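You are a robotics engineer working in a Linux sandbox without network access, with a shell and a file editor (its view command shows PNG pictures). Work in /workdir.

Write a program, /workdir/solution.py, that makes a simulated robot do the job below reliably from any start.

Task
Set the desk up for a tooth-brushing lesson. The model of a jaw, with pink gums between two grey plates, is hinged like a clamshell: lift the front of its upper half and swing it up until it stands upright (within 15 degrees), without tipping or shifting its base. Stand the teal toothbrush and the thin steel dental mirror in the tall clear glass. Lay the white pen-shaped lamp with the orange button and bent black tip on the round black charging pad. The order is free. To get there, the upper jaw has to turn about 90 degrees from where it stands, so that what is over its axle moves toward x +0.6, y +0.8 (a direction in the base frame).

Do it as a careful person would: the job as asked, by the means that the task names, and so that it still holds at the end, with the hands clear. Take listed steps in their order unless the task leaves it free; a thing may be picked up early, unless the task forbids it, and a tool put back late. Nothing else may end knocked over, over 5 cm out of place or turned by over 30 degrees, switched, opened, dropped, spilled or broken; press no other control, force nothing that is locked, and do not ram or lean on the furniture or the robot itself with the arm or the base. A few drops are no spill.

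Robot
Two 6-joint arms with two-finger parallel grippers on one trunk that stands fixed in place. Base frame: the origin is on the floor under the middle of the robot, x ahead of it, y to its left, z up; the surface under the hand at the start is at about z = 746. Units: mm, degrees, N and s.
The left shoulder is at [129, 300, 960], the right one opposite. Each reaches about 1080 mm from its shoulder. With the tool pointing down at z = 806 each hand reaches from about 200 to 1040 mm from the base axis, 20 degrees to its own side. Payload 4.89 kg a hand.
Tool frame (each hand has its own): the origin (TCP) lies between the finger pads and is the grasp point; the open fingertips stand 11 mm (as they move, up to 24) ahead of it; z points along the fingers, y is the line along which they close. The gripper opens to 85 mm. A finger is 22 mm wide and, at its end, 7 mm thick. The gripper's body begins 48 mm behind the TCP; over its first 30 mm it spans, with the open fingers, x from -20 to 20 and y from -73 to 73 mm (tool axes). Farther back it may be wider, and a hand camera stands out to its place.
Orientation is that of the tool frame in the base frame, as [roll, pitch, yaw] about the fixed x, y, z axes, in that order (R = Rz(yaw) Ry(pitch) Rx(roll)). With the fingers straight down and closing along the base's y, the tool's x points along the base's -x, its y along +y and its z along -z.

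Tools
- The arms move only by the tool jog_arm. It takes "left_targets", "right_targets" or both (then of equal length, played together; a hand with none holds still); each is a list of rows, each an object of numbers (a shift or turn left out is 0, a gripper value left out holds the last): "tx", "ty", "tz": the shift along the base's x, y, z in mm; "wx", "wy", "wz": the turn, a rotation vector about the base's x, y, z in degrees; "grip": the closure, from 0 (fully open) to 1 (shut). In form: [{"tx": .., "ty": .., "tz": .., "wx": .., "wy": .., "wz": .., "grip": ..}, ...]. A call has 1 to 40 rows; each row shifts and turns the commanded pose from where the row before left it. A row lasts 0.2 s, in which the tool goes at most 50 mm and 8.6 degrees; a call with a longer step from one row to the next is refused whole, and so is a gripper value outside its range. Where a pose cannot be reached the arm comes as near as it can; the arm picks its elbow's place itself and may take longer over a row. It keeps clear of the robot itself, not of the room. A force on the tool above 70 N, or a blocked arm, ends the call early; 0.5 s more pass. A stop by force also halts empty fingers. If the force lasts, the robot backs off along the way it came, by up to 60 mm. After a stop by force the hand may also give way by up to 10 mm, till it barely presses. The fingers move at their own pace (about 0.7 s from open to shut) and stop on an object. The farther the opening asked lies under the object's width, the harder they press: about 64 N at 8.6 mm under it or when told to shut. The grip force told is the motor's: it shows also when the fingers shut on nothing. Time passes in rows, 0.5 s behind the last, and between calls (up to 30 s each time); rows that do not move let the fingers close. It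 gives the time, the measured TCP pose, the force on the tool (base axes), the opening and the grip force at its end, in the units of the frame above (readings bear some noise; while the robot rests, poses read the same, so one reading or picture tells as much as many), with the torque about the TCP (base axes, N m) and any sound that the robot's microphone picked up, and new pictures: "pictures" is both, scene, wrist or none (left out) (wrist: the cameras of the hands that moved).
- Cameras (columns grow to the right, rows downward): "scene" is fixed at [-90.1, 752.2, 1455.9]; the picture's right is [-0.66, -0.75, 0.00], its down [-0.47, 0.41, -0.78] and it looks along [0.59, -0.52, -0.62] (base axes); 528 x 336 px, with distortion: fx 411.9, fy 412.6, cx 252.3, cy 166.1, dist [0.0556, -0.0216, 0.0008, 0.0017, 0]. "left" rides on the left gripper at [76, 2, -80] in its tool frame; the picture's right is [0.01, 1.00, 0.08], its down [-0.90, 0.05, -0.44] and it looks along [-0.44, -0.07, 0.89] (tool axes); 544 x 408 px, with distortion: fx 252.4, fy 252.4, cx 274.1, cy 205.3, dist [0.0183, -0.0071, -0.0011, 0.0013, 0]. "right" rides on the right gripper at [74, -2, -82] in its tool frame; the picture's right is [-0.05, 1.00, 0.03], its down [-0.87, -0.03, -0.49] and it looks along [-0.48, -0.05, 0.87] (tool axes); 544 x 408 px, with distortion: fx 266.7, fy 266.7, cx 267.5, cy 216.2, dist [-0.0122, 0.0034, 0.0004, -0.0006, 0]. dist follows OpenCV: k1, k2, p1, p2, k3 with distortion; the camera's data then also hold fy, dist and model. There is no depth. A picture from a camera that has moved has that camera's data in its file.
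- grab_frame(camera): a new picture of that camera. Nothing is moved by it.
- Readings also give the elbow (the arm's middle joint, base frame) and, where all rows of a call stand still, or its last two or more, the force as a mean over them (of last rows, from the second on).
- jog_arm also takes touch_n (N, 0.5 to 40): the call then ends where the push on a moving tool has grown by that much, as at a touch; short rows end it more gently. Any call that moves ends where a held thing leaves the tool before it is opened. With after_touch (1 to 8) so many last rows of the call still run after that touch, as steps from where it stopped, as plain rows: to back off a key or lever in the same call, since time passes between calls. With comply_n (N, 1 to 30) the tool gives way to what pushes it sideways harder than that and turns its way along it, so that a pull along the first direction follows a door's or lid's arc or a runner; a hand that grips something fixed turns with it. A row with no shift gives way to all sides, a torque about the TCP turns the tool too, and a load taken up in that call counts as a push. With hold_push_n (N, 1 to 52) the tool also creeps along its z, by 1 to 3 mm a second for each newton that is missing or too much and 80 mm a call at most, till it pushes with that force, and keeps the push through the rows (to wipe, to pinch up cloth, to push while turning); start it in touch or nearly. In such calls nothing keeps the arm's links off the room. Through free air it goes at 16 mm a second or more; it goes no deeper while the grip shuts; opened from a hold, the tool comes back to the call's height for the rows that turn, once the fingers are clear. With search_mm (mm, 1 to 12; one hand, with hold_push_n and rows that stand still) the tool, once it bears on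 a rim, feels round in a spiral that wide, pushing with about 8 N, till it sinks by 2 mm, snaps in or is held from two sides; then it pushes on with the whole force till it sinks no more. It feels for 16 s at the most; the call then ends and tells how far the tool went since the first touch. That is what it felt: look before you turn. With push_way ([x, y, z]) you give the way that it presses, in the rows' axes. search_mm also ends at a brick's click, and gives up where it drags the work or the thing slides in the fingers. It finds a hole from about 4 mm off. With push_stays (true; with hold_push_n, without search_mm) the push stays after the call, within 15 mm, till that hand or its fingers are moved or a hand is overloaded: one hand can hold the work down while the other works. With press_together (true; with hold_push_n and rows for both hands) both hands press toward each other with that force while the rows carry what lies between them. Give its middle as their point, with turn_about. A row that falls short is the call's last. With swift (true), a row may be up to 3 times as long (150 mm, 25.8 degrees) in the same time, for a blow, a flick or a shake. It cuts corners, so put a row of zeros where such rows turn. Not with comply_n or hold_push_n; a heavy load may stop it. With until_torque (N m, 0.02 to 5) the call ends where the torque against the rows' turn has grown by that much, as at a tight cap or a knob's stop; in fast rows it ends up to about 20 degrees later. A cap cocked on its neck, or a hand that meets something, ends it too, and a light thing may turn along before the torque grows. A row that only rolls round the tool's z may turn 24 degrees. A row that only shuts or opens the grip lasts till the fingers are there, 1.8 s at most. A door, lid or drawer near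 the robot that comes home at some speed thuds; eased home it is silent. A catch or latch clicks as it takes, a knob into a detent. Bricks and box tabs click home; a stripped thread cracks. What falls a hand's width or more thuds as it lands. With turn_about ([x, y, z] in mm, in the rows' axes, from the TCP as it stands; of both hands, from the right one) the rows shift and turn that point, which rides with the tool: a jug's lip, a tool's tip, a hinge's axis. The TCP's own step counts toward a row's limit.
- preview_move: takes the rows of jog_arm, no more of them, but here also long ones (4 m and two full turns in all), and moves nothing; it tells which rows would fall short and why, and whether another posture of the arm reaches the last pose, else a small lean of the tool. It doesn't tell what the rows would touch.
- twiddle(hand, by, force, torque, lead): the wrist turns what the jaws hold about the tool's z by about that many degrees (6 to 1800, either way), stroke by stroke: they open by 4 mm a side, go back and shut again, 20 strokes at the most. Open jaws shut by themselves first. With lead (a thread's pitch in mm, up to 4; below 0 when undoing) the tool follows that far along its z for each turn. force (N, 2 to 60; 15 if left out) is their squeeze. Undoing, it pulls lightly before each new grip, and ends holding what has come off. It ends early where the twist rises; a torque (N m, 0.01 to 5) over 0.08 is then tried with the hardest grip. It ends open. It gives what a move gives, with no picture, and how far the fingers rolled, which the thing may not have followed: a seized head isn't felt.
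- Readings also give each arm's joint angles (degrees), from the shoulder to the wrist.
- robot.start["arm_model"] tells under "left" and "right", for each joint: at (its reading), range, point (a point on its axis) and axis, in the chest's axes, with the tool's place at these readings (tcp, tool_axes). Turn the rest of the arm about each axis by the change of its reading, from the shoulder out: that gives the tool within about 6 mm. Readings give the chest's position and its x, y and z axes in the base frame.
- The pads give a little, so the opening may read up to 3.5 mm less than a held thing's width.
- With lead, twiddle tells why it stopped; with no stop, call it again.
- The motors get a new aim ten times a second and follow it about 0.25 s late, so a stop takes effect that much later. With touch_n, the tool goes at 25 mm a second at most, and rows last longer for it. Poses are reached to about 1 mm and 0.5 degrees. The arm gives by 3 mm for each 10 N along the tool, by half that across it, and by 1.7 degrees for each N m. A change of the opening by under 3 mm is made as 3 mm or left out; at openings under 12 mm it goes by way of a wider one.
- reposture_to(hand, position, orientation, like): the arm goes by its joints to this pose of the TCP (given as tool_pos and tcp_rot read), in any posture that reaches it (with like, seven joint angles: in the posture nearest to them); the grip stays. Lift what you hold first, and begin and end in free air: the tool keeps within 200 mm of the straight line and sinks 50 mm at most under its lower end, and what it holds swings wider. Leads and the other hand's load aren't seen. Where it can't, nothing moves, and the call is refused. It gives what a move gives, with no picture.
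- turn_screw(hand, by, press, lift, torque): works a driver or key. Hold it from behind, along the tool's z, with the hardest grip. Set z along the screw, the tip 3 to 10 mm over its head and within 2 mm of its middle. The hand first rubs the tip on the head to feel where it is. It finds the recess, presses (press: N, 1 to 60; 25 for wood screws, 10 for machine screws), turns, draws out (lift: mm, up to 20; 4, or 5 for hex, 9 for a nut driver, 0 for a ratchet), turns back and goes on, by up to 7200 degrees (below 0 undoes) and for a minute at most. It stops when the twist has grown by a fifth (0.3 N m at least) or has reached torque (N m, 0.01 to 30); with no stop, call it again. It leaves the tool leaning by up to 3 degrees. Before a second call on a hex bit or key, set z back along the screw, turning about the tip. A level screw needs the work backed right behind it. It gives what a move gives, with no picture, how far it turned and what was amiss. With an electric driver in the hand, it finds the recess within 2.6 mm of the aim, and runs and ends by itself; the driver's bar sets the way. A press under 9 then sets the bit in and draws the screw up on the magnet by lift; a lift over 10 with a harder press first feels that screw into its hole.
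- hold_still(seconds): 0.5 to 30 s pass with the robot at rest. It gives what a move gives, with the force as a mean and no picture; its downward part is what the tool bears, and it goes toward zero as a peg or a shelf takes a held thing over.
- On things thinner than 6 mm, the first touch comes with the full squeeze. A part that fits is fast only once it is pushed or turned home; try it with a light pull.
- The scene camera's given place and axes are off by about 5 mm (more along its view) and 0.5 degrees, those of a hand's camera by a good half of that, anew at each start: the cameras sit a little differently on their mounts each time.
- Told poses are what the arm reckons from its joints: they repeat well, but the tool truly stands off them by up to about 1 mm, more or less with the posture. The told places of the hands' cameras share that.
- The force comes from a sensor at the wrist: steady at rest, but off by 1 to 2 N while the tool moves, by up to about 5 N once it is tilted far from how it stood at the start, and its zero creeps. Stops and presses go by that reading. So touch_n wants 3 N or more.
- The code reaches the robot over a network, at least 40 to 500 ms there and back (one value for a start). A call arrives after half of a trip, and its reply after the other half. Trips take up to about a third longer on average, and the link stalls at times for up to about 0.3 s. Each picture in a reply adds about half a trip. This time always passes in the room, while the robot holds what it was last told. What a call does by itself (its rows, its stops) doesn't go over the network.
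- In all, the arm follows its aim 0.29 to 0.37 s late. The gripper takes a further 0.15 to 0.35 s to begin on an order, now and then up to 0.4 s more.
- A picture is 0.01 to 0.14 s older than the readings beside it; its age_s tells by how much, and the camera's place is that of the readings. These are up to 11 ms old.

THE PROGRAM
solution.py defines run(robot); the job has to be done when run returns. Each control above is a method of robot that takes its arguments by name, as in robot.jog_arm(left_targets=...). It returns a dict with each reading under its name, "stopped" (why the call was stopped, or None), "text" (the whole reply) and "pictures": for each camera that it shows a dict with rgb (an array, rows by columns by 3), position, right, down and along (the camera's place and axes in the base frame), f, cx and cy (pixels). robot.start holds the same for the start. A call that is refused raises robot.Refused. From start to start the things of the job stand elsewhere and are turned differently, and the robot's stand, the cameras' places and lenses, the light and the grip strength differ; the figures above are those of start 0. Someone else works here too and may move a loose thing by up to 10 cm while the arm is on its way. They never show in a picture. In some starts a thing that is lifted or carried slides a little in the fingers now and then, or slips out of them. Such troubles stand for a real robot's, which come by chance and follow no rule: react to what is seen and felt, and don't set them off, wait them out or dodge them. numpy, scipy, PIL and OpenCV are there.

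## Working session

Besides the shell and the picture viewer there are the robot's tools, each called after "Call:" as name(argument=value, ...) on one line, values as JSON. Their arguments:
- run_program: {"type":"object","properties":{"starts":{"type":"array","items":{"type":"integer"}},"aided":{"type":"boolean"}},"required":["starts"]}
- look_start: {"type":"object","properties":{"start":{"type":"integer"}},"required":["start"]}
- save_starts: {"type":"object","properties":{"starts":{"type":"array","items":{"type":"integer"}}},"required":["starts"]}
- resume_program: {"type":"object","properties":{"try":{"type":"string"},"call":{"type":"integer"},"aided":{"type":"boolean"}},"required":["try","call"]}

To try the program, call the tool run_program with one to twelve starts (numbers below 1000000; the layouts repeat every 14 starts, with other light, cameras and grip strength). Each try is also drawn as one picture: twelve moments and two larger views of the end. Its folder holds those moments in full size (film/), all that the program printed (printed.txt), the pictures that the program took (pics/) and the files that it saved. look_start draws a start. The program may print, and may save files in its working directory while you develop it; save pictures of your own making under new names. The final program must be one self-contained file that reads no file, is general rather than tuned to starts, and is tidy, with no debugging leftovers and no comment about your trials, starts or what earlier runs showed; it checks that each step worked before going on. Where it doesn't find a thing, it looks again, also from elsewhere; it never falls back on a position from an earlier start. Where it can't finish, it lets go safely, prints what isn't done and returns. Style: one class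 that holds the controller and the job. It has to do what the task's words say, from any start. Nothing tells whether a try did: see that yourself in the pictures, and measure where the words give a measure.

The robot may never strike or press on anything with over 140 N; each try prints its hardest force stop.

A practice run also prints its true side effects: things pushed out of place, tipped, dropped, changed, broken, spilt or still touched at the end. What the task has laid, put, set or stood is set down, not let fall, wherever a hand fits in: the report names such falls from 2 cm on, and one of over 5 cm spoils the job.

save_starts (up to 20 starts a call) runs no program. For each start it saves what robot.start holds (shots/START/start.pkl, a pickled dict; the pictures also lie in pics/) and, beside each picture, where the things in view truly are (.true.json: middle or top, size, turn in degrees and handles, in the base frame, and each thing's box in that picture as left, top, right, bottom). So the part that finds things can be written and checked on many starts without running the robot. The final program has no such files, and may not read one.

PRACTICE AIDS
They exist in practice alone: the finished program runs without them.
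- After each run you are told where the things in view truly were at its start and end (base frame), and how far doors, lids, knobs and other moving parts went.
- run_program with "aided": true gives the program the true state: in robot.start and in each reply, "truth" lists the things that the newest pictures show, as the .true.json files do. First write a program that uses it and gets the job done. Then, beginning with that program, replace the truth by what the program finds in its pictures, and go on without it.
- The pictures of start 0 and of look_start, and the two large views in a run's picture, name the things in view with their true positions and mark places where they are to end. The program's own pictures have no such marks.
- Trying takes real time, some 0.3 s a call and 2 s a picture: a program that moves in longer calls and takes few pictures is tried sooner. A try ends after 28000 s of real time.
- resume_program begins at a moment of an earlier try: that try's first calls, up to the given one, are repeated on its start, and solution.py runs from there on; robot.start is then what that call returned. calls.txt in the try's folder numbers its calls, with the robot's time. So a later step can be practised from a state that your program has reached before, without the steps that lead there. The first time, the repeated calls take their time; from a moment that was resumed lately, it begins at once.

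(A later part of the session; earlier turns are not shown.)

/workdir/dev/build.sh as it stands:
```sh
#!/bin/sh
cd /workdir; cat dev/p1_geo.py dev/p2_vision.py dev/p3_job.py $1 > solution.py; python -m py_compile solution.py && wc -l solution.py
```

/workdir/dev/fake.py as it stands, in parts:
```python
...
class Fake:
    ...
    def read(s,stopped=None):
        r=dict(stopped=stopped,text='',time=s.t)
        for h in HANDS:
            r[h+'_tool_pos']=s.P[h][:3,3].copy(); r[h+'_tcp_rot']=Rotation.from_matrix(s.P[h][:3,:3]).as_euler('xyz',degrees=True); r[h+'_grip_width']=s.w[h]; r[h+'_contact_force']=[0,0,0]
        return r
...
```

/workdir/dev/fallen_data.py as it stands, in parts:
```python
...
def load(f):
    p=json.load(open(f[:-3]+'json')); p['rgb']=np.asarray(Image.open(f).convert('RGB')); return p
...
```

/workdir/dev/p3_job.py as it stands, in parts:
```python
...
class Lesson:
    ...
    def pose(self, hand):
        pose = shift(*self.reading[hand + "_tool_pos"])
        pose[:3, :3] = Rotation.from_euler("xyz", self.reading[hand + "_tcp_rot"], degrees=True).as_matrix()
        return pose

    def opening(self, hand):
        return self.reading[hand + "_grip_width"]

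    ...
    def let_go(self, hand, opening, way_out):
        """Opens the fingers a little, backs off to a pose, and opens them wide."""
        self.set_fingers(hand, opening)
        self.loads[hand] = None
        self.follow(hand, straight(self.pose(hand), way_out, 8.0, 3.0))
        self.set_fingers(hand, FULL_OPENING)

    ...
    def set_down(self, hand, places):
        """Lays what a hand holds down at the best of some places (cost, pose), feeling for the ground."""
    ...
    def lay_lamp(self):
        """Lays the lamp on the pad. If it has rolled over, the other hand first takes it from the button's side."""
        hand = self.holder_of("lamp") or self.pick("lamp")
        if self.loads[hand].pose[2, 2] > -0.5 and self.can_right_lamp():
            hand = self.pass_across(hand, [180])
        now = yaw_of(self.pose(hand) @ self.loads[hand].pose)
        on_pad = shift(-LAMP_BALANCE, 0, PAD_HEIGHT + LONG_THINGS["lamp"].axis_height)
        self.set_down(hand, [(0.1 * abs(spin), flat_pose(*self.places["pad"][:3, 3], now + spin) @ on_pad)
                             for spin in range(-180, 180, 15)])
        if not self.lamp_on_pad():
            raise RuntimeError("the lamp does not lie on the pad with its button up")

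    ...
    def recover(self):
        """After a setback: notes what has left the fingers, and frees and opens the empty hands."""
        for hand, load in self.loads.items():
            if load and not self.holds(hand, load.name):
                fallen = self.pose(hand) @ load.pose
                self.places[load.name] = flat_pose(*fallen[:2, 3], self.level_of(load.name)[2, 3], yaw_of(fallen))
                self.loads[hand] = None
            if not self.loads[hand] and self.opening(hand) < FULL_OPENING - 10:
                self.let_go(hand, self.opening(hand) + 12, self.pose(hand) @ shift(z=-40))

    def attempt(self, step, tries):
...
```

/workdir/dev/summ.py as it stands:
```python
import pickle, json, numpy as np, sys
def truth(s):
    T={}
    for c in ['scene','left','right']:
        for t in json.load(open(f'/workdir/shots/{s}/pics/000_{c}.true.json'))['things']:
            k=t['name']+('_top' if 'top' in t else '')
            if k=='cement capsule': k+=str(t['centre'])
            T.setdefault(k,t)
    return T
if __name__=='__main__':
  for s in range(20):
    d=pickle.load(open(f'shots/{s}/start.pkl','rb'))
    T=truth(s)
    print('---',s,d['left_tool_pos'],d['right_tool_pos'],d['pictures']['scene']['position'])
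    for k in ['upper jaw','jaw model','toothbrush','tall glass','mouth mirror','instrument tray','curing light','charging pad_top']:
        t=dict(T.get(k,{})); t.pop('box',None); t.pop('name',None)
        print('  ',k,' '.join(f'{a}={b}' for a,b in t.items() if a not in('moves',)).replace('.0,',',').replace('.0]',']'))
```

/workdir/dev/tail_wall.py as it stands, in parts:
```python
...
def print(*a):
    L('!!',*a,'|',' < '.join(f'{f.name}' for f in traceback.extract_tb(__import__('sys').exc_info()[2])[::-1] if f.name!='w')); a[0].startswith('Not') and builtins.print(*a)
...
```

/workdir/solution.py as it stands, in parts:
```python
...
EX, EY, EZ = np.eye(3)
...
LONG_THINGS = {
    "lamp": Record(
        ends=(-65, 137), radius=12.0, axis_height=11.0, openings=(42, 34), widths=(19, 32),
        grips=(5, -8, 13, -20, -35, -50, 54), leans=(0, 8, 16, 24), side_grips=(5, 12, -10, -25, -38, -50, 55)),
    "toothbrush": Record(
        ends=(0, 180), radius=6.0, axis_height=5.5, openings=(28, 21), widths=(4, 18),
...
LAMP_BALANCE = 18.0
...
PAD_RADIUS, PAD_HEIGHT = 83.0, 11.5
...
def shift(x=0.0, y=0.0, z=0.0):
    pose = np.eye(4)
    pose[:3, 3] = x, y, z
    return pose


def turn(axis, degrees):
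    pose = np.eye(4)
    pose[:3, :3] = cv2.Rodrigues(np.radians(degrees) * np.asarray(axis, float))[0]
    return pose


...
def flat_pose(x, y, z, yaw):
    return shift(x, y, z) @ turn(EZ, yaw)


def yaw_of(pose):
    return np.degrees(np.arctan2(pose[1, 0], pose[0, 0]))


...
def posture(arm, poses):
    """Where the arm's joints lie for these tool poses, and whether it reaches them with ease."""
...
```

```bash
cd /workdir && grep -E '!!|MOVED|heard|out of reach' runs/031_start2/dev.txt | sed -n '4p;17,40p' | cut -c1-330 | uniq -c; grep -A12 'DROP mirror' runs/031_start12/dev.txt | cut -c1-170;  grep -E 'stands_in' runs/031_start{1,6,12}/dev.txt | cut -c1-170
```

```text
      1    [48] t=114.5 right ask=nan w=12.0 gf=0.1 pos=[540.5, 51.0, 861.5] F=[0.3, 1.6, 2.9]  ['right hand out of reach, approached as far as the arm can: row 4 (row 4: joint 3 at its end (1 is at the shoulder); short by 6.0 mm and 0.0 degrees)']
      1 !! Setback: the right hand fell 39 mm short | follow < let_go < lg < recover < attempt
      1 !! Setback: the lamp does not lie on the pad with its button up | lay_lamp < attempt
      1    [161] t=363.4 right ask=nan w=46.3 gf=0.0 pos=[481.3, 236.0, 963.6] F=[0.5, 0.3, -1.0]  ['heard: thud']
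      1    !! DROP mirror True [-25.4 428.3 210.4]
      1 !! Setback: injected: the held thing left the tool | follow < approach < hover_over_glass < lower_into_glass < stand < <lambda> < attempt
      1    MOVED toothbrush [385.0, 199.0, 761.0] 91.0 -> [195.0, -24.0, 52.0] -100.0 tilt 90 calls 149..170
      9 !! Setback: the toothbrush is not to be seen | locate < pick < stand < <lambda> < attempt
      1    MOVED charging pad [478.0, -196.0, 759.0] -94.0 -> [475.0, -203.0, 759.0] -97.0 tilt 0 calls 749..760
      1    MOVED charging pad cord [796.0, -156.0, 783.0] None -> [791.0, -157.0, 783.0] None tilt None calls 749..760
      4 !! Setback: the toothbrush is not to be seen | locate < pick < stand < <lambda> < attempt
      1 !! Not done: standing the toothbrush in the glass | 
   !! DROP mirror True [143.8 191.4 326.9]
[104] t=197.8 p22 lower_into_glass ended None cpu 40
!! Setback: injected: the held thing left the tool | follow < move < hover_over_glass < lower_into_glass < stand < <lambda> < attempt
   [105] t=199.3 right ask=12 w=11.9 gf=0.1 pos=[616.3, 49.5, 1084.2] F=[0.5, 0.1, -0.2]  
[121] t=225.7 p26 inspect mirror False [('mirror', 0.58), ('loose mirror', 0.77)] [-60.8  61.4  -5.7 138. ]
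[153] t=291.9 p36 inspect mirror False [('mirror', 0.9), ('loose mirror', 0.88)] False
[165] t=319.4 p40 inspect mirror False [('mirror', 0.61), ('loose mirror', 0.8)] False
[165] t=319.4 p40 pick ended None cpu 82
!! Setback: the mirror is not to be seen | locate < pick < stand < <lambda> < attempt
[173] t=332.8 p42 inspect glass True [('glass', 2.07)] [-1.1 -1.6  0.3  0. ]
[176] t=336.5 p43 stands_in_glass mirror False [('glass', 2.07), ('standing mirror', 1.21)]
[208] t=400.2 p53 inspect mirror False [('mirror', 0.79), ('loose mirror', 0.96)] False
[224] t=444.7 p57 inspect mirror False [('mirror', 0.59), ('loose mirror', 0.77)] False
runs/031_start1/dev.txt:[184] t=338.3 p40 stands_in_glass mirror True [('glass', 1.61), ('standing mirror', 1.18)]
runs/031_start1/dev.txt:[302] t=562.2 p66 stands_in_glass toothbrush True [('glass', 1.69), ('standing toothbrush', 1.78)]
runs/031_start6/dev.txt:[220] t=434.4 p45 stands_in_glass mirror True [('glass', 1.95), ('standing mirror', 1.65)]
runs/031_start6/dev.txt:[333] t=660.0 p73 stands_in_glass toothbrush True [('glass', 2.02), ('standing toothbrush', 1.78)]
runs/031_start12/dev.txt:[176] t=336.5 p43 stands_in_glass mirror False [('glass', 2.07), ('standing mirror', 1.21)]
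runs/031_start12/dev.txt:[233] t=460.0 p60 stands_in_glass mirror True [('glass', 1.72), ('standing mirror', 1.73)]
runs/031_start12/dev.txt:[300] t=591.7 p74 stands_in_glass toothbrush True [('glass', 1.83), ('standing toothbrush', 1.75)]
```

```bash
cd /workdir && python - <<'E'
import pickle
log=pickle.load(open('runs/031_start2/log.pkl','rb'))
for i,e in enumerate(log):
    if 140<e['n']<185: print(i,e['n'],e['tag'][-40:],e['cam'],[(k,e['T'][k]['centre'],e['T'][k].get('yaw')) for k in('toothbrush','mouth mirror') if k in e['fresh']], e['read']['left_tool_pos'],e['read']['right_tool_pos'])
E
grep -B6 -A10 'MOVED charging pad \[' runs/031_start2/dev.txt | cut -c1-170; grep -B8 'lamp does not lie' runs/031_start2/dev.txt | cut -c1-150
```

```text
27 148 tand/take_by_head/hand_over/measure_load right [('toothbrush', [385.0, 199.0, 761.0], 91.0), ('mouth mirror', [491.0, 296.0, 882.0], -91.0)] [490.9, 322.3, 876.7] [446.1, 242.6, 976.6]
28 149 tand/take_by_head/hand_over/measure_load left [('toothbrush', [385.0, 199.0, 761.0], 91.0), ('mouth mirror', [491.0, 296.0, 882.0], -91.0)] [490.9, 322.3, 876.7] [446.1, 242.6, 976.6]
29 170 carry_out/stand/pick/locate/inspect right [('toothbrush', [195.0, -24.0, 52.0], -100.0), ('mouth mirror', [431.0, 265.0, 757.0], -129.0)] [439.7, 479.6, 1239.9] [430.2, 233.4, 882.7]
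30 175 carry_out/stand/pick/locate/inspect left [('toothbrush', [195.0, -24.0, 52.0], -100.0), ('mouth mirror', [431.0, 265.0, 757.0], -129.0)] [388.6, 219.0, 860.1] [359.7, -270.4, 1150.2]
31 178 carry_out/stand/pick left [('toothbrush', [195.0, -24.0, 52.0], -100.0), ('mouth mirror', [431.0, 265.0, 757.0], -129.0)] [443.6, 279.6, 822.9] [359.7, -270.4, 1150.2]
ROLL 90
[749] t=1608.5 p201 confirm lamp [('held lamp', 2.57)] [ 0.  -6.8 13.3  0.4]
   [750] t=1611.4 left ask=42 w=42.5 gf=0.1 pos=[487.2, -196.0, 833.3] F=[0.7, -1.4, 0.8]  
   [753] t=1619.1 left ask=nan w=42.5 gf=0.5 pos=[489.2, -195.5, 786.1] F=[0.9, -1.1, 0.9] stopped in row 11 (left hand): the force on the tool changed by as much as was 
   [754] t=1621.4 left ask=0 w=22.1 gf=78.2 pos=[489.7, -195.4, 788.0] F=[0.2, 0.4, 4.9]  
[755] t=1623.7 p201 pick ended left cpu 301
   MOVED charging pad [478.0, -196.0, 759.0] -94.0 -> [475.0, -203.0, 759.0] -97.0 tilt 0 calls 749..760
   MOVED charging pad cord [796.0, -156.0, 783.0] None -> [791.0, -157.0, 783.0] None tilt None calls 749..760
[761] t=1635.5 p203 measure_load lamp left [2.41, 2.27] axis [57.3  0.1  0.5] centre [27.8  1.2 15.3] err [-3.2  0.5 -3.8]
   [762] t=1639.4 right ask=38 w=37.9 gf=0.0 pos=[576.2, -28.1, 1006.9] F=[1.4, -0.1, 1.4]  
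   [767] t=1651.5 right ask=0 w=24.0 gf=78.4 pos=[519.3, -0.3, 890.9] F=[0.3, -1.0, 1.2]  
   [768] t=1653.5 left ask=38 w=37.9 gf=0.2 pos=[571.1, -32.2, 887.1] F=[1.3, -1.5, 0.8]  
[770] t=1658.9 p203 hand_over ended right cpu 301
   [774] t=1667.8 right ask=nan w=24.0 gf=79.1 pos=[466.2, -126.2, 789.0] F=[1.4, 0.2, 1.5] stopped in row 6 (right hand): the force on the tool changed by as much as was
   [775] t=1669.7 right ask=40 w=39.6 gf=0.0 pos=[466.2, -126.2, 789.0] F=[1.4, 0.2, 1.2]  
[783] t=1682.1 p205 inspect lamp True [('lamp', 1.71), ('tray', 1.17)] [-0.4  0.2  0.3 -0.5]
[789] t=1703.5 p207 inspect pad True [('pad', 1.3)] [ 0.4 -0.9  0.3  3.1]
   [87] t=191.7 left ask=0 w=22.1 gf=78.4 pos=[615.9, 247.6, 883.6] F=[-0.2, -1.2, 1.2]  
   [88] t=193.7 right ask=38 w=37.9 gf=0.1 pos=[576.5, 218.6, 884.6] F=[-0.2, 1.0, -2.2]  
[90] t=198.9 p16 hand_over ended left cpu 36
   [96] t=215.9 left ask=nan w=22.1 gf=78.5 pos=[530.8, -210.9, 790.5] F=[-0.4, -0.1, 0.9] stopped in row 7 (left hand): the force on the tool changed
   [97] t=217.9 left ask=38 w=37.9 gf=0.2 pos=[530.8, -210.9, 790.5] F=[0.2, -0.3, 0.6]  
[105] t=233.1 p18 inspect lamp True [('lamp', 1.39), ('tray', 0.94)] [-0.1 -5.8  8.2  0.5]
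ROLL 90
[105] t=233.1 p18 lay_lamp ended None cpu 38
!! Setback: the lamp does not lie on the pad with its button up | lay_lamp < attempt
```

```bash
cd /workdir/dev && python - <<'E'
def sub(f,a,b):
    s=open(f).read(); assert s.count(a)==1,(f,a,s.count(a)); open(f,'w').write(s.replace(a,b))
f='p3_job.py'
sub(f,'''                self.let_go(hand, self.opening(hand) + 12, self.pose(hand) @ shift(z=-40))
''','''                back = self.pose(hand) @ shift(z=-40)
                way_out = back if posture(self.arms[hand], back[None]).reached[0] else self.pose(hand)
                self.let_go(hand, self.opening(hand) + 12, way_out)
''')
sub(f,'''        now = yaw_of(self.pose(hand) @ self.loads[hand].pose)
        on_pad = shift(-LAMP_BALANCE, 0, PAD_HEIGHT + LONG_THINGS["lamp"].axis_height)
        self.set_down(hand, [(0.1 * abs(spin), flat_pose(*self.places["pad"][:3, 3], now + spin) @ on_pad)
                             for spin in range(-180, 180, 15)])
''','''        pad = flat_pose(*self.places["pad"][:3, 3], yaw_of(self.pose(hand) @ self.loads[hand].pose))
        lying = shift(-LAMP_BALANCE, 0, PAD_HEIGHT + LONG_THINGS["lamp"].axis_height)
        self.set_down(hand, [(0.1 * abs(spin) + 200 * bool(roll), pad @ turn(EZ, spin) @ lying @ turn(EX, roll))
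                             for spin, roll in product(range(-180, 180, 15), range(0, 360, 90))])
''')
E
(OMP_NUM_THREADS=1 ROLL=90 python fake.py 0 4 2 > /tmp/f_a.txt 2>&1 &) ; OMP_NUM_THREADS=1 python fake.py 0 4 6 11 > /tmp/f_b.txt 2>&1; cat /tmp/f_*.txt | cut -c1-200 | uniq -c; cd ..; dev/build.sh; awk 'length>120' solution.py; python -m pyflakes solution.py 2>&1 | head; grep -n -i -E 'truth|pickle|open\(|debug' solution.py; cp solution.py dev/solution_032.py; for p in 1_geo 2_vision 3_job; do cp dev/p$p.py dev/p${p%_*}_032.py; done
```

```text
      1 == 4/0 sim 482 cpu 18 pics 53 jaw 93 R:lamp@5/0 R:jaw/48 R:mirr@38/30 L:mirr@90/48 R:mirr@159/25 R:toot@80/0 L:toot@26/60 R:toot@179/48 l-19,55 m-317,277 t-140,292
      1 == 2/0 sim 409 cpu 21 pics 51 jaw 92 R:lamp@16/12 L:lamp@-38/60 L:jaw/44 L:mirr@58/0 R:mirr@160/30 L:toot@98/12 R:toot@180/33 l-13,130 m-109,243 t-120,330
      1 == 4/0 sim 482 cpu 18 pics 53 jaw 93 R:lamp@5/0 R:jaw/48 R:mirr@38/30 L:mirr@90/48 R:mirr@159/25 R:toot@80/0 L:toot@26/60 R:toot@179/48 l-19,55 m-317,277 t-140,292
      1 == 6/0 sim 463 cpu 16 pics 51 jaw 92 R:lamp@-11/12 R:jaw/24 R:jaw/21 L:mirr@86/0 R:mirr@160/45 L:toot@80/0 R:toot@180/45 l-45,194 m-57,242 t-128,258
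      1 == 11/0 sim 379 cpu 15 pics 49 jaw 92 R:lamp@5/16 L:jaw/48 L:mirr@58/0 R:mirr@160/30 L:toot@80/0 R:toot@180/45 l-30,57 m-29,242 t-125,269
1531 solution.py
python3.13: No module named pyflakes
```

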